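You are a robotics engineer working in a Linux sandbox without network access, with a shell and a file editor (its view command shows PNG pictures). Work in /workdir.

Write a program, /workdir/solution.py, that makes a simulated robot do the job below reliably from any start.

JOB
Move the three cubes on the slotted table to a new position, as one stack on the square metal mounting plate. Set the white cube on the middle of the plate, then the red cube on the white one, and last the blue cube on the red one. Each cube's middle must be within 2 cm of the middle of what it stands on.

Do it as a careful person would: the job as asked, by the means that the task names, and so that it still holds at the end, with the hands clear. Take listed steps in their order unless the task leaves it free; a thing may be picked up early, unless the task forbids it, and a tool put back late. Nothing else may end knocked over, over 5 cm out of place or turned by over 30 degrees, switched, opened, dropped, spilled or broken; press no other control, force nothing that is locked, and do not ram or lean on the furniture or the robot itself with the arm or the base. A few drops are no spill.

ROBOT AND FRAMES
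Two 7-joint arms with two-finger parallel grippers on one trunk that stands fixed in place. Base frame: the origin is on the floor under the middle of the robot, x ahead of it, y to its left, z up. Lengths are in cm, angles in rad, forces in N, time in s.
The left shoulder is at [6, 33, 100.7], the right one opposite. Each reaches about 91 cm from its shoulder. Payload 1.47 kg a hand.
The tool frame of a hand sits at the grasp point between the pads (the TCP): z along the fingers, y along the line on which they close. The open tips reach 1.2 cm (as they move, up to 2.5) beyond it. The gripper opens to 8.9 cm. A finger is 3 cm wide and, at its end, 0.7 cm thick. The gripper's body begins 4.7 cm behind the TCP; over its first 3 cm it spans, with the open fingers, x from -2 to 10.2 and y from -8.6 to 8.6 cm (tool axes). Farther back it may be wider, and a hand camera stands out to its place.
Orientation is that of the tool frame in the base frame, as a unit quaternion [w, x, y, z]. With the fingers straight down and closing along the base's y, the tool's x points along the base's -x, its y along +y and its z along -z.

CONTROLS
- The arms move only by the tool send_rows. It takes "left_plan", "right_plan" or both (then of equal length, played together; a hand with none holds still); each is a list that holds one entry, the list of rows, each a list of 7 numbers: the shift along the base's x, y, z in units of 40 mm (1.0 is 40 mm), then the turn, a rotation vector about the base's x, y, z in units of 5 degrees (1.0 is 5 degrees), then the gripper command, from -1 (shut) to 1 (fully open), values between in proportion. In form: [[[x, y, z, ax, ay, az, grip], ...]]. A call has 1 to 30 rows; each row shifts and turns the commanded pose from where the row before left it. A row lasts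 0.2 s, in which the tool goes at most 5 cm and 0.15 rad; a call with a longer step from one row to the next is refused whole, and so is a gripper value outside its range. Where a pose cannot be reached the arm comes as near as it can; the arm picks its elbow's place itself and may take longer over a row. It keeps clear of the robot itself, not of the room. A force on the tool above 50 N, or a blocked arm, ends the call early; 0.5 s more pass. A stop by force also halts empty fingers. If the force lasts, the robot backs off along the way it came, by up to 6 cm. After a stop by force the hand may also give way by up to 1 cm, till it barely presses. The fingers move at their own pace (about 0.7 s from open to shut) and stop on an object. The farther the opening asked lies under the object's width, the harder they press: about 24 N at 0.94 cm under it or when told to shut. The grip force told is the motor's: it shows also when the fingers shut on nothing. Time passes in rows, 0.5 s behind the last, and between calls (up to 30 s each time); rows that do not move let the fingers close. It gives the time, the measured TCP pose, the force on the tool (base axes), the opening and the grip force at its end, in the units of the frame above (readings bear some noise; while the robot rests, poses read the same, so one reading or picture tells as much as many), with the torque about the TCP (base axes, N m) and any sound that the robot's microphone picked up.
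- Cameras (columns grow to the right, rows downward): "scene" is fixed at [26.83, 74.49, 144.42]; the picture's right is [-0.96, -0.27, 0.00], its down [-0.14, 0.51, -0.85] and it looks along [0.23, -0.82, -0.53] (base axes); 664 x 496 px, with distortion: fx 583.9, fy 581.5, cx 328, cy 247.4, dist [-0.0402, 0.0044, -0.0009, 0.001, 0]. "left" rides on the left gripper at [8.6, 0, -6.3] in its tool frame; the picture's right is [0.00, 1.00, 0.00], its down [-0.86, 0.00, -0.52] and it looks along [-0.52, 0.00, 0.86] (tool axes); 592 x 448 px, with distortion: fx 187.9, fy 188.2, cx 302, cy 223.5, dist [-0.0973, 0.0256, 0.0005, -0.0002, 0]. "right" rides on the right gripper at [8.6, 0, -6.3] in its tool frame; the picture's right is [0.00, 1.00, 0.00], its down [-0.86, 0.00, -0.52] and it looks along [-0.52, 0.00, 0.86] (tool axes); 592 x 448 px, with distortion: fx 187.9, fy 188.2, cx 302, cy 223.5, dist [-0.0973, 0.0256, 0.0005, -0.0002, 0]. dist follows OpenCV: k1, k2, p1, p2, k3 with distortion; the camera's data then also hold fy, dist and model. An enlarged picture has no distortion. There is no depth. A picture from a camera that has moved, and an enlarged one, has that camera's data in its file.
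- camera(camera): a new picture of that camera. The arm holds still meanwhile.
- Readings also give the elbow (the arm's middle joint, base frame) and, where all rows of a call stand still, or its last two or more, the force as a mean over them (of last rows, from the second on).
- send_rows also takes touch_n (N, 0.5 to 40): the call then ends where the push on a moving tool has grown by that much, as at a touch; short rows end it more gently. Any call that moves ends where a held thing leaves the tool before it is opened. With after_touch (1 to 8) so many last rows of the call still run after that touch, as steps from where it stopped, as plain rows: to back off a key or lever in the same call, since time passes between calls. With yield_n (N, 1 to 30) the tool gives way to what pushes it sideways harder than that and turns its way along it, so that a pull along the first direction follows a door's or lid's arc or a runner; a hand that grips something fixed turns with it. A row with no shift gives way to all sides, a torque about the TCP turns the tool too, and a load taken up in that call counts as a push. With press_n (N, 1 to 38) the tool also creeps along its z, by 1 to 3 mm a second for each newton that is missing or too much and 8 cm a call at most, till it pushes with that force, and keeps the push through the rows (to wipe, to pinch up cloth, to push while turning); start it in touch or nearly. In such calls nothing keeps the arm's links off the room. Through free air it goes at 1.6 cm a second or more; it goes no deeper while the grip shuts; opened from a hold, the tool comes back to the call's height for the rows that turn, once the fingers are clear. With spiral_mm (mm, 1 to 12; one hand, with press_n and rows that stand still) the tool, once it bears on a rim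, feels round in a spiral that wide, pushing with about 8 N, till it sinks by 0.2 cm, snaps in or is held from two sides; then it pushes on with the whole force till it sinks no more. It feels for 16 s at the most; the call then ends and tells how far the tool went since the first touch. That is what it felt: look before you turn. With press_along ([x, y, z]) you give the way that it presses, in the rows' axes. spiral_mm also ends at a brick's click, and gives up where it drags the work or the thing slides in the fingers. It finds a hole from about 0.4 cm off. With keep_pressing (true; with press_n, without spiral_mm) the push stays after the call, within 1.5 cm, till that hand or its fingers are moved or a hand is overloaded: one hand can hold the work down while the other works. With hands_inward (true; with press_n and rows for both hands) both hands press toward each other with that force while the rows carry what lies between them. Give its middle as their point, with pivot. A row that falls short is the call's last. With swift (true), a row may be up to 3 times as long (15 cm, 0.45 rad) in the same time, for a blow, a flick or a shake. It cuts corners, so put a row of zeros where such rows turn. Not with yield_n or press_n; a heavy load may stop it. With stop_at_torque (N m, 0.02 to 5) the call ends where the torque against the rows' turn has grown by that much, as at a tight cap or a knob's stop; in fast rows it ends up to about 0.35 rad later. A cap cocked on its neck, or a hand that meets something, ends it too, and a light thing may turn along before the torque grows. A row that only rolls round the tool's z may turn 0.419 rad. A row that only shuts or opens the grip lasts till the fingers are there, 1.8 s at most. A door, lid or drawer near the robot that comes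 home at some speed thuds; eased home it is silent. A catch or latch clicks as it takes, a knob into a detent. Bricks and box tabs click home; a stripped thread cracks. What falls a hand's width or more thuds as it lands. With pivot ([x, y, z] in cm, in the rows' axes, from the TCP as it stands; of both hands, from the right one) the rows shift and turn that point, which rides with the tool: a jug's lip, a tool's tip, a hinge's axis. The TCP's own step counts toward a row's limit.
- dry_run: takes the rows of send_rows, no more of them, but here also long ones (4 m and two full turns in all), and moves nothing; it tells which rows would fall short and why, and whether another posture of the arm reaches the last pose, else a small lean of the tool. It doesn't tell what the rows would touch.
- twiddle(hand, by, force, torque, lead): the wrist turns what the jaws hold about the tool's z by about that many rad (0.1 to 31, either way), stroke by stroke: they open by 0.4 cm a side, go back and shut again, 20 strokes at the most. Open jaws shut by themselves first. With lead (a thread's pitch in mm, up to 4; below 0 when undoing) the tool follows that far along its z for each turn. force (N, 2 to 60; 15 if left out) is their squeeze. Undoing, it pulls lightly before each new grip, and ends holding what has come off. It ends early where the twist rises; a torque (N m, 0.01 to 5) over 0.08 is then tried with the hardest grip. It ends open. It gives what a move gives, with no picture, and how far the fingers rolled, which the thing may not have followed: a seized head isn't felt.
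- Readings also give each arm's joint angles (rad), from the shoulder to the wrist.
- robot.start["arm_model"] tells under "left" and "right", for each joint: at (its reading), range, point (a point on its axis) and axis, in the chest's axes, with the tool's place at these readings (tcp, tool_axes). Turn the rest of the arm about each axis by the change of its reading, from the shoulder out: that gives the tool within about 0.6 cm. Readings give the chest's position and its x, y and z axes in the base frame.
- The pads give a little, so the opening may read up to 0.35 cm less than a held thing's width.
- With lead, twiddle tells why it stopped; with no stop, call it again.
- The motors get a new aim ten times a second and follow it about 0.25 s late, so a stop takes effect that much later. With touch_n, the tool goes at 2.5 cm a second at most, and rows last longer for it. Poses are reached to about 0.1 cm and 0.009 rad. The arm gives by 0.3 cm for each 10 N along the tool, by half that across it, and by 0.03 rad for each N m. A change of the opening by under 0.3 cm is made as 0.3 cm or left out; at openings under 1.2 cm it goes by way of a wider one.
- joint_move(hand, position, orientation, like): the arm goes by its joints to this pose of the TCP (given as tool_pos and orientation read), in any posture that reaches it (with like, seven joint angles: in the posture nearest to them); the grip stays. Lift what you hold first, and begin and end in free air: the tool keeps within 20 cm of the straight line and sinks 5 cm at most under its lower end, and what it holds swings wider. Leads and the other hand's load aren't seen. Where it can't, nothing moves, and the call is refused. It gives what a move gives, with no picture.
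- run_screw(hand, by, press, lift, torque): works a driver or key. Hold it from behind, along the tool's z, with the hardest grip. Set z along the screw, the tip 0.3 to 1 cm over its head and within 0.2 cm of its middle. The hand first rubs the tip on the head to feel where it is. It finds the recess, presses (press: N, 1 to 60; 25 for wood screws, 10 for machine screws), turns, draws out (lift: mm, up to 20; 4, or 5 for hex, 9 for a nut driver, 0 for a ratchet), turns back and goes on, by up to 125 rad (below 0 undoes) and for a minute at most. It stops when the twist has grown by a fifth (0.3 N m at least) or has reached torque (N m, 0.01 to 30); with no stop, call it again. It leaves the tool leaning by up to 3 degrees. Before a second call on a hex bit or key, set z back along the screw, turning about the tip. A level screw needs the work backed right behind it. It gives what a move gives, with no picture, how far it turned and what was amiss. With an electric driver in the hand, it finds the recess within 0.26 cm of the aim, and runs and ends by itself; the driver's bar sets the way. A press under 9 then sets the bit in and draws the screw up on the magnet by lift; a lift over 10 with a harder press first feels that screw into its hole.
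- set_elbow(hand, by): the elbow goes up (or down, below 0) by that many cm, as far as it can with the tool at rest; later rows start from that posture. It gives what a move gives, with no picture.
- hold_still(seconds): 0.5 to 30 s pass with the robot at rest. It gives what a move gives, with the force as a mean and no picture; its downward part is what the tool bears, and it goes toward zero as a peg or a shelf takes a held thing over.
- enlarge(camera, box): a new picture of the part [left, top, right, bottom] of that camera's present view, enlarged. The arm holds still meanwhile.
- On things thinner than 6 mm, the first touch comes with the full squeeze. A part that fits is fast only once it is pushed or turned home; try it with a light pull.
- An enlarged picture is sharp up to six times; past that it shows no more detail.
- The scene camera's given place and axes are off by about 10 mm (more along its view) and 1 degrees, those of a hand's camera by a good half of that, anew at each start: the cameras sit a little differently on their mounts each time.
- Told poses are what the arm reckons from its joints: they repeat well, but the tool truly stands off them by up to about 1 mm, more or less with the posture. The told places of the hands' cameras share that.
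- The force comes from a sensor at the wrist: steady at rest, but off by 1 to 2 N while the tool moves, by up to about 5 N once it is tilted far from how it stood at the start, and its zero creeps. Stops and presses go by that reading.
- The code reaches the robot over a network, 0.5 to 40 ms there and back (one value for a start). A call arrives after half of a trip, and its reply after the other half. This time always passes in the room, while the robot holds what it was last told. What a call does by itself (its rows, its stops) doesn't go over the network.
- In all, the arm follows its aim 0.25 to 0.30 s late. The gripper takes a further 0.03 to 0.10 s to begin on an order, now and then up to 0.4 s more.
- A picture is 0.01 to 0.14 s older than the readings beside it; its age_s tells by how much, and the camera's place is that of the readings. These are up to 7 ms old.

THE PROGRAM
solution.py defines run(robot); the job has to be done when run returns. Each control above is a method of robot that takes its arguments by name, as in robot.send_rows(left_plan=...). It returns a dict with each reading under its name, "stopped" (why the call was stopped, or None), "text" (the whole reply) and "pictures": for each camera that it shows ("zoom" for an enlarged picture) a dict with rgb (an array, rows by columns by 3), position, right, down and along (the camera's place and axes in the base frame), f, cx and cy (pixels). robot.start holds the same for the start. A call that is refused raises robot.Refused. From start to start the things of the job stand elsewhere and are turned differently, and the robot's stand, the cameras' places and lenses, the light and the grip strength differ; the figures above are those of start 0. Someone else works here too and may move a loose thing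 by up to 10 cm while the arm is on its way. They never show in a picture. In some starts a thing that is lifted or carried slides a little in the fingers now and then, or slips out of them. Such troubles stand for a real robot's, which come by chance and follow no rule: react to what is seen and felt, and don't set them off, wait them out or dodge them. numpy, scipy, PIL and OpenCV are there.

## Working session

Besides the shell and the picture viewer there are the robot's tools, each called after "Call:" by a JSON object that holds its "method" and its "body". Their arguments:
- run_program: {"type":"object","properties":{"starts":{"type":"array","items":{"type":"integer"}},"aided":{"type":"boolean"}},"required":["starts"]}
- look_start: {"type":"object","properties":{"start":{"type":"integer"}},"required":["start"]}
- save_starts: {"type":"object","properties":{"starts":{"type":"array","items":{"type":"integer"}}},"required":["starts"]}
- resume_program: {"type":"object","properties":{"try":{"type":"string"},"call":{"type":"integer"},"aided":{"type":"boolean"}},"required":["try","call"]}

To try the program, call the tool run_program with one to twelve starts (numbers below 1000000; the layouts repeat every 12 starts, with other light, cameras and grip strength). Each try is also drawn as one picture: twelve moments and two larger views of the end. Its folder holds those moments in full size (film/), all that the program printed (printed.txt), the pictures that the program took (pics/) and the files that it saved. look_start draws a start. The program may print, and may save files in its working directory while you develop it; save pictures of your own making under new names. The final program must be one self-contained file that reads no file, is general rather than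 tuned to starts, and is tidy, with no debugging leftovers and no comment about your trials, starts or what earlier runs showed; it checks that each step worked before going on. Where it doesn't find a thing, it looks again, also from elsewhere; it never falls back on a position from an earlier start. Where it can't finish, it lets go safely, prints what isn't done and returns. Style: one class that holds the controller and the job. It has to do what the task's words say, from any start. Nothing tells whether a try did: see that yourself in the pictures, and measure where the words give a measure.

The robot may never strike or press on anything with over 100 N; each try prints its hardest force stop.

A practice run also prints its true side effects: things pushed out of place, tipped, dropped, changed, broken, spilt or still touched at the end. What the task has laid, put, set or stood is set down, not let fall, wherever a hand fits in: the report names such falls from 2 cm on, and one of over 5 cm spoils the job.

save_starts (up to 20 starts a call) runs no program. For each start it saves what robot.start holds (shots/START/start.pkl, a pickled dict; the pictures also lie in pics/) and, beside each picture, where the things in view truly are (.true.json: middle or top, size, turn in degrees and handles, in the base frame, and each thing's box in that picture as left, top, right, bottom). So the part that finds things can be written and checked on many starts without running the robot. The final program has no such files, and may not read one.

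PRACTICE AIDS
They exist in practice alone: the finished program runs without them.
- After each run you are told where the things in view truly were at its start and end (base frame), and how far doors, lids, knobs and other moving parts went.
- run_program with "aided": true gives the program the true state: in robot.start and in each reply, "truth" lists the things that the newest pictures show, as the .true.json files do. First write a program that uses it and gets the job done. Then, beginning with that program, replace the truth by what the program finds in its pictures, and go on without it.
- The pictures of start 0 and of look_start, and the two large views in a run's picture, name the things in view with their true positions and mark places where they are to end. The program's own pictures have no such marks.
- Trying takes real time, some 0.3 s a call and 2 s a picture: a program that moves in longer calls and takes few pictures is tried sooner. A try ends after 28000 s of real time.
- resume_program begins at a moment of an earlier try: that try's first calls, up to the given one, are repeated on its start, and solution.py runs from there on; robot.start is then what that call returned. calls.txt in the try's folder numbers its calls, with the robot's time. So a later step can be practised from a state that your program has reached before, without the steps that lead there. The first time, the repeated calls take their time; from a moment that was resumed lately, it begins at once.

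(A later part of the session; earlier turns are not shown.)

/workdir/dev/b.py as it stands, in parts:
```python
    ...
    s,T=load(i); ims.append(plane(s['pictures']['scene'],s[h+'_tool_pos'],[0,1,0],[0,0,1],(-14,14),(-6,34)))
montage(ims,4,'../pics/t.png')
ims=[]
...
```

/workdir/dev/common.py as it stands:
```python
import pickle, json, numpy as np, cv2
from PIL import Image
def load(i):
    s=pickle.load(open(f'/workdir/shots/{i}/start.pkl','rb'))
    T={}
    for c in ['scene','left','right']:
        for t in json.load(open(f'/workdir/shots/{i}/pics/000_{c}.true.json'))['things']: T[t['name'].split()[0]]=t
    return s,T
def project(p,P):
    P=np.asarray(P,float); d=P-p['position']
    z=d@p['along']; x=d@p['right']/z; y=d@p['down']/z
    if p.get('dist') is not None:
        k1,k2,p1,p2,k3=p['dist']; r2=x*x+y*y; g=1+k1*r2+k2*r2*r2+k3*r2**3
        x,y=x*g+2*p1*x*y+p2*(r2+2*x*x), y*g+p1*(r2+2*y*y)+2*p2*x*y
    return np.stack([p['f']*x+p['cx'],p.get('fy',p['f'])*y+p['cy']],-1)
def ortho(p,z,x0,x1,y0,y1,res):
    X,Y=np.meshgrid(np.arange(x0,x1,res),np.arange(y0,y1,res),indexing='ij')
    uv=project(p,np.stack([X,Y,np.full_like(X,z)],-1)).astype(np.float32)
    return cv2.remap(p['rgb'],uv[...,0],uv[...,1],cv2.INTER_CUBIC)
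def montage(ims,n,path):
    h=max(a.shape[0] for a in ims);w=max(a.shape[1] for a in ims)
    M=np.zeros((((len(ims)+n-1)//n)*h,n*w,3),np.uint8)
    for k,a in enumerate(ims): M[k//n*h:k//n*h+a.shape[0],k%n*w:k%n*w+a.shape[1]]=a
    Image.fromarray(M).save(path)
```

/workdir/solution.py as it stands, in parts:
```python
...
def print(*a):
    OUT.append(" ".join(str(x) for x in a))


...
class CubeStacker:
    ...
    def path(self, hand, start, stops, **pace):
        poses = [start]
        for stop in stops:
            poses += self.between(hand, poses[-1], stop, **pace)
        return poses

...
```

```bash
cd /workdir/runs; for d in 004_*; do echo == $d; grep -E 'held|touch' $d/out.txt | grep -v 'stopped in row' | sed 's/  */ /g' | awk '/held/{printf "%s | ", $0} /touch/{print $0}' | sed 's/held//g' | cut -c1-200; done
```

```text
== 004_start1
  [-0.31 0.1 0.5 ] -> [-0.36 -0. 0.49] [(66.0, 1)] 5.02 27.3 |   [-0.31 0.1 0.5 ] -> [-0.55 -0.06 0.74] [(90.0, 4)] 5.02 28.4 |  touch True 0.47 [0.5, 0.1, 0.2] 5.02
  [ 0.1 -0. 0.64] -> [ 0.15 -0.06 0.58] [(132.0, 0)] 5.02 28.0 |   [ 0.1 -0. 0.64] -> [ 0.18 -0.07 1.17] [(180.0, 1)] 5.02 27.5 |  touch True 0.52 [-0.2, -0.1, 0.8] 5.02
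  [-0.16 0.02 0.58] -> [-0.14 -0.05 0.59] [(-65.0, 0)] 5.02 27.6 |   [-0.16 0.02 0.58] -> [-0.16 0.01 0.55] [(0.0, 0)] 5.02 28.4 |  touch True 0.0 [0.4, 0.3, 0.6] 5.02
== 004_start10
  [-0.03 0.11 0.66] -> [-0.03 0.04 0.6 ] [(-93.0, 0)] 5.0 28.1 |   [-0.03 0.11 0.66] -> [-0.01 0.07 0.63] [(-90.0, 0)] 5.0 27.7 |  touch True -0.01 [0.0, -0.1, 0.4] 5.0
  [-0.08 0.05 0.58] -> [-0.07 0.02 0.59] [(117.0, 1)] 5.0 27.5 |   [-0.08 0.05 0.58] -> [-0.1 0.01 0.55] [(-180.0, 0)] 5.0 27.7 |  touch True 0.01 [0.3, -0.3, 0.7] 5.0
  [-0.08 -0. 0.83] -> [-0.09 -0.01 0.84] [(-133.0, 0)] 5.0 27.7 |   [-0.08 -0. 0.83] -> [-0.11 0.02 0.76] [(-90.0, 0)] 5.0 28.2 |  touch True -0.03 [0.5, -0.2, 0.8] 5.0
== 004_start11
  [-0.31 0.08 0.59] -> [-0.29 0.03 0.62] [(94.0, 0)] 5.01 22.5 |   [-0.31 0.08 0.59] -> [-0.34 -0.08 0.63] [(-179.0, 0)] 5.01 22.6 |  touch True -0.01 [-0.3, 0.6, 0.7] 5.01
  [0.03 0.08 0.66] -> [ 0.01 -0.03 0.63] [(-91.0, 0)] 5.01 22.7 |   [0.03 0.08 0.66] -> [ 0.02 -0.06 1.3 ] [(-90.0, 0)] 5.01 23.1 |  touch True 0.69 [0.5, 0.3, 0.3] 5.01
  [-0.06 0.2 0.62] -> [-0.16 -0.08 0.59] [(-89.0, 0)] 5.01 23.0 |   [-0.06 0.2 0.62] -> [-0.21 -0.12 1.29] [(-89.0, 2)] 5.01 22.3 |  touch True 0.73 [0.7, 0.3, 0.5] 5.01
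== 004_start12
  [-0.27 -0.01 0.77] -> [-0.24 0.07 0.79] [(-173.0, 0)] 5.0 27.6 |   [-0.27 -0.01 0.77] -> [-0.26 0.04 0.8 ] [(-141.0, 0)] 5.0 28.2 |  touch True 0.03 [-0.4, -0.9, 1.0] 5.0
  [0.1 0.03 0.57] -> [ 0.03 -0.03 0.58] [(-141.0, 0)] 5.0 28.1 |   [0.1 0.03 0.57] -> [0.02 0.04 0.65] [(-90.0, 0)] 5.0 27.9 |  touch True -0.0 [0.2, 0.0, 0.3] 5.0
  [ 0.1 -0.03 0.78] -> [ 0.09 -0. 0.77] [(73.0, 0)] 5.0 27.8 |   [ 0.1 -0.03 0.78] -> [0.08 0.1 0.76] [(90.0, 0)] 5.0 27.7 |  touch True 0.01 [0.5, 0.6, 0.1] 5.0
  [-0.37 -0.02 0.57] -> [-0.42 -0.01 0.6 ] [(156.0, 0)] 5.0 27.9 |   [-0.37 -0.02 0.57] -> [-0.35 0.08 0.52] [(179.0, 0)] 5.0 28.0 |  touch True -0.05 [0.4, 0.0, 0.3] 5.0
== 004_start14
  [-0.03 -0.03 0.72] -> [-0. -0.12 0.75] [(-106.0, 0)] 4.99 27.7 |   [-0.03 -0.03 0.72] -> [-0. -0.09 1.4 ] [(-39.0, 0)] 4.99 27.4 |  touch True 0.67 [0.2, 0.1, 0.3] 4.99
  [0.01 0.07 0.87] -> [0.08 0.04 1.22] [(-39.0, 1)] 4.99 28.3 |   [0.01 0.07 0.87] -> [-0.02 0.01 1.27] [(0.0, 0)] 4.99 27.8 |  touch True 0.98 [0.3, -0.1, 0.5] 4.99
  [-0.36 0.12 0.59] -> [-0.37 0.01 0.57] [(155.0, 0)] 4.99 25.3 |   [-0.36 0.12 0.59] -> [-0.39 0.01 0.58] [(-180.0, 0)] 4.99 25.5 |  touch True 0.01 [0.5, -0.5, 0.5] 4.99
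  [-0.05 0.03 0.86] -> [-0.05 0.11 0.81] [(105.0, 0)] 4.99 28.1 |   [-0.05 0.03 0.86] -> [-0.02 0.04 1. ] [(-180.0, 0)] 4.99 27.6 |  touch True 0.04 [0.4, -0.3, 0.7] 4.99
== 004_start2
  [-0.01 0.07 0.62] -> [-0.04 0.05 0.56] [(-106.0, 0)] 5.0 27.6 |   [-0.01 0.07 0.62] -> [-0.01 0.06 0.59] [(-39.0, 0)] 5.0 27.5 |  touch True 0.01 [-0.2, 0.2, 0.3] 5.0
  [0.01 0.07 0.65] -> [-0.03 -0. 0.62] [(-39.0, 0)] 5.0 28.2 |   [0.01 0.07 0.65] -> [-0.06 -0.01 0.68] [(0.0, 0)] 5.0 27.6 |  touch True 0.64 [0.1, -0.2, 0.6] 5.0
  [-0.51 0.07 0.59] -> [-0.52 0.06 0.59] [(155.0, 0)] 5.0 27.9 |   [-0.51 0.07 0.59] -> [-0.59 0.1 0.54] [(179.0, 0)] 5.0 27.4 |  touch True 0.1 [-0.1, -0.6, 0.9] 5.0
  [-0.03 -0.03 0.63] -> [-0.08 0.07 0.6 ] [(105.0, 1)] 5.0 27.9 |   [-0.03 -0.03 0.63] -> [-0.19 -0.03 0.66] [(180.0, 0)] 5.0 27.5 |  touch True -0.02 [-0.2, -0.3, 0.6] 5.0
== 004_start3
  [0. 0.05 0.63] -> [ 0.07 -0. 0.61] [(0.0, 0)] 5.0 27.8 |   [0. 0.05 0.63] -> [ 0.04 -0.03 1.4 ] [(0.0, 0)] 5.0 27.9 |  touch True 1.16 [0.1, -0.2, 0.4] 5.0
  [-0.35 0.03 0.64] -> [-0.35 0.11 0.59] [(108.0, 0)] 5.0 27.9 |   [-0.35 0.03 0.64] -> [-0.57 0.01 1.15] [(142.0, 4)] 5.0 27.2 |  touch True 0.69 [0.0, 0.0, 1.1] 5.0
  [ 0.1 -0.14 0.65] -> [ 0.06 -0.02 0.67] [(140.0, 1)] 5.0 27.9 |   [ 0.1 -0.14 0.65] -> [0.07 0.06 0.71] [(180.0, 0)] 5.0 27.1 |  touch True 0.55 [-0.1, -0.2, 0.9] 5.0
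  [-0.05 0.03 0.69] -> [-0. -0.05 0.72] [(159.0, 1)] 5.0 27.4 |   [-0.05 0.03 0.69] -> [-0.03 0. 1.14] [(180.0, 1)] 5.0 27.5 |  touch True 0.44 [0.0, 0.2, 0.8] 5.0
== 004_start4
  [-0.14 -0.05 0.62] -> [-0.12 0.04 0.62] [(-67.0, 0)] 5.0 27.5 |   [-0.14 -0.05 0.62] -> [-0.14 0.01 0.62] [(0.0, 0)] 5.0 28.2 |  touch True 0.01 [-0.1, 0.1, 0.3] 5.0
  [-0.05 -0.03 0.61] -> [-0.04 0.04 0.55] [(-93.0, 0)] 5.0 28.2 |   [-0.05 -0.03 0.61] -> [-0.2 -0.02 1.09] [(0.0, 1)] 5.0 28.1 |  touch True 0.56 [0.4, -0.1, 0.5] 5.0
  [-0.19 -0.09 0.52] -> [-0.23 0.05 0.54] [(-55.0, 0)] 5.0 27.7 |   [-0.19 -0.09 0.52] -> [-0.29 0.03 0.48] [(0.0, 0)] 5.0 27.6 |  touch True 0.03 [0.0, -0.1, 0.4] 5.0
== 004_start5
  [-0.3 -0.03 0.5 ] -> [-0.32 0.04 0.5 ] [(31.0, 0)] 5.0 28.1 |   [-0.3 -0.03 0.5 ] -> [-0.29 0.02 0.43] [(90.0, 0)] 5.0 28.5 |  touch True -0.01 [0.3, 0.4, 1.7] 5.0
  [-0.08 -0.04 0.58] -> [-0.09 0.03 0.59] [(-119.0, 0)] 5.0 28.1 |   [-0.08 -0.04 0.58] -> [-0.1 0. 0.62] [(-91.0, 0)] 5.0 27.9 |  touch True 0.01 [0.3, -0.1, 0.9] 5.0
  [-0.29 0.11 0.58] -> [-0.22 0.04 0.63] [(-54.0, 0)] 5.0 27.6 |   [-0.29 0.11 0.58] -> [-0.22 0.01 0.65] [(-38.0, 0)] 5.0 27.7 |  touch True 0.02 [0.1, -0.2, -0.5] 5.0
  [0.09 0.07 0.55] -> [ 0.1 -0.01 0.58] [(-38.0, 0)] 5.0 28.1 |   [0.09 0.07 0.55] -> [0.1 0.04 0.57] [(0.0, 0)] 5.0 28.1 |  touch True -0.01 [0.0, 0.0, 0.7] 5.0
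== 004_start7
  [ 0.08 -0.15 0.61] -> [ 0. -0.04 0.55] [(-149.0, 1)] 5.02 27.6 |   [ 0.08 -0.15 0.61] -> [0. 0.02 0.61] [(-90.0, 0)] 5.02 27.2 |  touch True -0.02 [0.4, 0.7, 0.0] 5.02
  [-0.12 0.04 0.67] -> [-0.07 0.04 0.62] [(-113.0, 0)] 5.02 27.5 |   [-0.12 0.04 0.67] -> [-0.11 -0.02 0.63] [(-90.0, 0)] 5.02 27.7 |  touch True -0.01 [0.1, 0.3, 0.8] 5.02
  [-0.04 -0.11 0.74] -> [-0.09 -0.05 0.74] [(-51.0, 0)] 5.02 27.9 |   [-0.04 -0.11 0.74] -> [-0.06 -0.07 0.69] [(0.0, 0)] 5.02 28.0 |  touch True -0.01 [0.2, -0.2, 0.8] 5.02
== 004_start8
  [ 0.08 -0.05 0.64] -> [0.03 0.11 0.59] [(-16.0, 0)] 5.0 27.8 |   [ 0.08 -0.05 0.64] -> [0.09 0.15 0.59] [(0.0, 0)] 5.0 28.3 |  touch True 0.01 [-0.2, 0.5, 0.0] 5.0
  [-0.39 -0.04 0.57] -> [-0.42 0.01 0.47] [(38.0, 1)] 5.04 27.4 |   [-0.39 -0.04 0.57] -> [-0.41 -0.02 0.55] [(88.0, 0)] 5.04 28.0 |  touch True 0.06 [1.4, 0.7, 0.2] 5.04
  [-0.18 0.04 0.59] -> [-0.16 0.05 0.62] [(5.0, 0)] 5.0 27.9 |   [-0.18 0.04 0.59] -> [-0.27 0.05 0.56] [(88.0, 0)] 5.0 27.7 |  touch True 0.01 [0.8, 1.0, 0.5] 5.0
== 004_start9
  [0.04 0.02 0.64] -> [-0.01 0.05 0.61] [(-77.0, 1)] 5.0 26.6 |   [0.04 0.02 0.64] -> [0.04 0.03 0.65] [(-90.0, 0)] 5.0 26.5 |  touch True 0.01 [0.2, -0.1, 0.0] 5.0
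  [0.03 0.12 0.64] -> [0.03 0.02 0.59] [(15.0, 1)] 5.05 26.4 |   [0.03 0.12 0.64] -> [-0. 0.01 0.67] [(89.0, 0)] 5.05 27.3 |  touch True 0.0 [0.0, -0.2, -0.2] 5.05
  [-0.1 0.01 0.6 ] -> [-0.11 0.02 0.63] [(154.0, 0)] 5.0 26.9 |   [-0.1 0.01 0.6 ] -> [-0.23 -0.01 1.17] [(180.0, 4)] 5.0 26.8 |  touch True 0.76 [-0.1, -0.3, 0.6] 5.0
```

Call:
{"method": "run_program", "body": {"starts": [101,202,303,404,505,606,707,808,909,1011,1114,1212], "aided": true}}

```text
start 101: the program ran to its end; ended at 133 s after 105 calls; force stops 0; side effects: none; picture: runs/005_start101/film.png
truly, at the start (base frame, cm): white cube middle [64.0, -21.5, 87.5], turned 31.0 degrees; mounting plate top [61.5, 24.9, 86.5], turned 90.0 degrees; red cube middle [47.7, -21.9, 87.5], turned -119.0 degrees; blue cube middle [78.7, -11.8, 87.5], turned -54.0 degrees
truly, at the end (base frame, cm): white cube middle [61.6, 24.9, 89.0], turned 90.0 degrees; mounting plate top [61.5, 24.9, 86.5], turned 90.0 degrees; red cube middle [61.6, 24.9, 94.0], turned -90.0 degrees; blue cube middle [61.6, 24.7, 99.0], turned 0.0 degrees

start 202: the program ran to its end; ended at 109 s after 86 calls; force stops 0; side effects: none; picture: runs/005_start202/film.png
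truly, at the start (base frame, cm): white cube middle [46.6, -10.1, 87.5], turned -93.0 degrees; mounting plate top [56.5, 24.8, 86.5], turned 90.0 degrees; red cube middle [63.7, 0.4, 87.5], turned 116.0 degrees; blue cube middle [31.3, -8.1, 87.5], turned -133.0 degrees
truly, at the end (base frame, cm): white cube middle [56.5, 24.7, 89.0], turned -90.0 degrees; mounting plate top [56.5, 24.8, 86.5], turned 90.0 degrees; red cube middle [56.6, 24.7, 94.0], turned -180.0 degrees; blue cube middle [56.6, 24.5, 99.0], turned -90.0 degrees

start 303: the program ran to its end; ended at 132 s after 105 calls; force stops 0; side effects: none; picture: runs/005_start303/film.png
truly, at the start (base frame, cm): white cube middle [58.2, -8.7, 87.5], turned 0.0 degrees; mounting plate top [56.5, 24.8, 86.5], turned 90.0 degrees; red cube middle [73.7, -6.9, 87.5], turned 108.0 degrees; blue cube middle [35.0, -16.5, 87.5], turned 159.0 degrees
truly, at the end (base frame, cm): white cube middle [56.5, 24.8, 89.0], turned 0.0 degrees; mounting plate top [56.5, 24.8, 86.5], turned 90.0 degrees; red cube middle [56.5, 24.8, 94.0], turned 179.0 degrees; blue cube middle [56.6, 24.8, 99.0], turned 179.0 degrees

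start 404: the program ran to its end; ended at 110 s after 88 calls; force stops 0; side effects: none; picture: runs/005_start404/film.png
truly, at the start (base frame, cm): white cube middle [49.9, -3.2, 87.5], turned -16.0 degrees; mounting plate top [61.5, 24.9, 86.5], turned 90.0 degrees; red cube middle [73.9, -2.7, 87.5], turned 39.0 degrees; blue cube middle [53.3, -19.5, 87.5], turned 5.0 degrees
truly, at the end (base frame, cm): white cube middle [61.5, 24.8, 89.0], turned 0.0 degrees; mounting plate top [61.5, 24.9, 86.5], turned 90.0 degrees; red cube middle [61.5, 24.8, 94.0], turned 90.0 degrees; blue cube middle [61.5, 24.7, 99.0], turned 89.0 degrees

start 505: the program ran to its end; ended at 119 s after 88 calls; force stops 0; side effects: none; picture: runs/005_start505/film.png
truly, at the start (base frame, cm): white cube middle [51.5, -27.7, 87.5], turned 66.0 degrees; mounting plate top [61.5, 19.9, 86.5], turned 90.0 degrees; red cube middle [39.1, -7.8, 87.5], turned 132.0 degrees; blue cube middle [71.6, 2.2, 87.5], turned -65.0 degrees
truly, at the end (base frame, cm): white cube middle [61.4, 19.9, 89.0], turned 90.0 degrees; mounting plate top [61.5, 19.9, 86.5], turned 90.0 degrees; red cube middle [61.6, 19.7, 94.0], turned 180.0 degrees; blue cube middle [61.7, 19.6, 99.0], turned 0.0 degrees

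start 606: the program ran to its end; ended at 153 s after 122 calls; force stops 0; side effects: none; picture: runs/005_start606/film.png
truly, at the start (base frame, cm): white cube middle [83.8, -9.3, 87.5], turned 37.0 degrees; mounting plate top [66.5, 24.9, 86.5], turned 90.0 degrees; red cube middle [51.1, 5.0, 87.5], turned 136.0 degrees; blue cube middle [62.7, -22.9, 87.5], turned 169.0 degrees
truly, at the end (base frame, cm): white cube middle [66.6, 24.7, 89.0], turned 90.0 degrees; mounting plate top [66.5, 24.9, 86.5], turned 90.0 degrees; red cube middle [66.7, 24.6, 94.0], turned -180.0 degrees; blue cube middle [66.7, 24.6, 99.0], turned -90.0 degrees

start 707: the program ran to its end; ended at 101 s after 86 calls; force stops 0; side effects: none; picture: runs/005_start707/film.png
truly, at the start (base frame, cm): white cube middle [78.1, -25.8, 87.5], turned 94.0 degrees; mounting plate top [56.5, 19.9, 86.5], turned 90.0 degrees; red cube middle [33.5, 2.7, 87.5], turned -91.0 degrees; blue cube middle [41.7, -1.4, 87.5], turned -89.0 degrees
truly, at the end (base frame, cm): white cube middle [56.4, 20.0, 89.0], turned -179.0 degrees; mounting plate top [56.5, 19.9, 86.5], turned 90.0 degrees; red cube middle [56.5, 19.9, 94.0], turned -88.0 degrees; blue cube middle [56.5, 19.8, 99.0], turned -88.0 degrees

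start 808: the program ran to its end; ended at 113 s after 86 calls; force stops 0; side effects: none; picture: runs/005_start808/film.png
truly, at the start (base frame, cm): white cube middle [58.7, -25.6, 87.5], turned -67.0 degrees; mounting plate top [56.5, 19.8, 86.5], turned 90.0 degrees; red cube middle [59.8, -6.2, 87.5], turned -93.0 degrees; blue cube middle [61.0, -14.0, 87.5], turned -55.0 degrees
truly, at the end (base frame, cm): white cube middle [56.4, 19.9, 89.0], turned 0.0 degrees; mounting plate top [56.5, 19.8, 86.5], turned 90.0 degrees; red cube middle [56.4, 19.9, 94.0], turned 1.0 degrees; blue cube middle [56.4, 19.8, 99.0], turned 1.0 degrees

start 909: the program ran to its end; ended at 108 s after 86 calls; force stops 0; side effects: none; picture: runs/005_start909/film.png
truly, at the start (base frame, cm): white cube middle [48.4, -12.3, 87.5], turned -77.0 degrees; mounting plate top [56.5, 19.9, 86.5], turned 90.0 degrees; red cube middle [47.7, 4.3, 87.5], turned 16.0 degrees; blue cube middle [57.5, -9.9, 87.5], turned 154.0 degrees
truly, at the end (base frame, cm): white cube middle [56.6, 19.9, 89.0], turned -90.0 degrees; mounting plate top [56.5, 19.9, 86.5], turned 90.0 degrees; red cube middle [56.6, 20.0, 94.0], turned 90.0 degrees; blue cube middle [56.6, 20.0, 99.0], turned -180.0 degrees

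start 1011: the program ran to its end; ended at 134 s after 104 calls; force stops 0; side effects: none; picture: runs/005_start1011/film.png
truly, at the start (base frame, cm): white cube middle [58.2, -8.7, 87.5], turned 0.0 degrees; mounting plate top [56.5, 24.9, 86.5], turned 90.0 degrees; red cube middle [73.7, -6.9, 87.5], turned 108.0 degrees; blue cube middle [35.0, -16.5, 87.5], turned 159.0 degrees
truly, at the end (base frame, cm): white cube middle [56.5, 24.9, 89.0], turned 0.0 degrees; red cube middle [56.5, 24.8, 94.0], turned -180.0 degrees; blue cube middle [56.5, 24.7, 99.0], turned -180.0 degrees

start 1114: the program ran to its end; ended at 105 s after 85 calls; force stops 0; side effects: none; picture: runs/005_start1114/film.png
truly, at the start (base frame, cm): white cube middle [46.6, -10.1, 87.5], turned -93.0 degrees; mounting plate top [56.5, 24.8, 86.5], turned 90.0 degrees; red cube middle [63.7, 0.4, 87.5], turned 116.0 degrees; blue cube middle [31.3, -8.1, 87.5], turned -133.0 degrees
truly, at the end (base frame, cm): white cube middle [56.5, 24.8, 89.0], turned -89.0 degrees; red cube middle [56.7, 24.8, 94.0], turned -179.0 degrees; blue cube middle [56.7, 24.7, 99.0], turned -89.0 degrees

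start 1212: the program ran to its end; ended at 123 s after 103 calls; force stops 0; side effects: none; picture: runs/005_start1212/film.png
truly, at the start (base frame, cm): white cube middle [77.6, -14.1, 87.5], turned -173.0 degrees; mounting plate top [61.5, 24.9, 86.5], turned 90.0 degrees; red cube middle [47.8, 1.6, 87.5], turned 73.0 degrees; blue cube middle [76.9, -2.1, 87.5], turned 156.0 degrees
truly, at the end (base frame, cm): white cube middle [61.5, 24.8, 89.0], turned -90.0 degrees; mounting plate top [61.5, 24.9, 86.5], turned 90.0 degrees; red cube middle [61.4, 24.7, 94.0], turned 90.0 degrees; blue cube middle [61.4, 24.6, 99.0], turned 179.0 degrees
```

```bash
cd /workdir/runs; grep -E 'SETBACK|was \[|dry|no view' 00[45]_*/out.txt | cut -c1-250; grep -h 'touch True' 005_*/out.txt | awk '{print $3}' | sort -n | tr '\n' ' '; grep -h held 005_*/out.txt | grep -vE ', [01]\)\]'; grep -hE "^ +[0-9.]+ \[" 00[45]_*/out.txt | grep -v 'changed by as much' | head; cd ..; python3 - <<'EOF'
import pickle,sys
sys.path.insert(0,'dev')
from common import *
L=pickle.load(open('runs/004_start3/log.pkl','rb'))
ims=[]
for e in L[3:]:
    a=e['pic']['rgb']; s=min(296/a.shape[1],250/a.shape[0]); a=cv2.resize(a,None,fx=s,fy=s,interpolation=cv2.INTER_AREA)
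    cv2.putText(a,e['tag']+' '+e['cam'],(4,14),0,.45,(0,255,0),1); ims.append(a)
montage(ims,7,'pics/t.png'); print(len(L),[e['pic']['rgb'].shape for e in L[3:8]])
EOF
```

```text
-0.03 -0.03 -0.02 -0.02 -0.02 -0.02 -0.01 -0.01 -0.01 -0.01 -0.01 -0.01 -0.0 -0.0 0.0 0.0 0.0 0.0 0.0 0.01 0.01 0.01 0.01 0.02 0.02 0.02 0.03 0.03 0.04 0.27 0.32 0.37 0.44 0.5 0.51 0.54 0.64 0.65 0.74 0.75 0.87 0.91   held [-0.22 -0.08  0.38] -> [-0.41  0.05  0.68] [(31.0, 3)] 4.99 27.5
  held [-0.22 -0.08  0.38] -> [-0.42 -0.02  0.7 ] [(90.0, 3)] 4.99 27.5
  held [-0.27  0.04  0.42] -> [-0.62  0.06  1.01] [(-38.0, 6)] 4.99 27.6
  held [-0.26  0.04  0.67] -> [-0.46 -0.    1.05] [(-142.0, 5)] 5.0 27.4
  held [ 0.22 -0.11  0.64] -> [0.18 0.02 1.35] [(-90.0, 2)] 5.0 27.6
  held [-0.38 -0.01  0.52] -> [-0.58  0.03  0.7 ] [(39.0, 3)] 4.99 21.9
  held [-0.38 -0.01  0.52] -> [-0.55  0.06  0.73] [(90.0, 4)] 4.99 22.0
  held [-0.45 -0.02  0.69] -> [-0.66 -0.03  1.08] [(90.0, 4)] 4.99 22.4
  held [-0.17 -0.03  0.56] -> [-0.25 -0.05  0.74] [(179.0, 2)] 5.0 27.5
43 [(450, 592, 3), (450, 592, 3), (450, 592, 3), (450, 592, 3), (450, 592, 3)]
```

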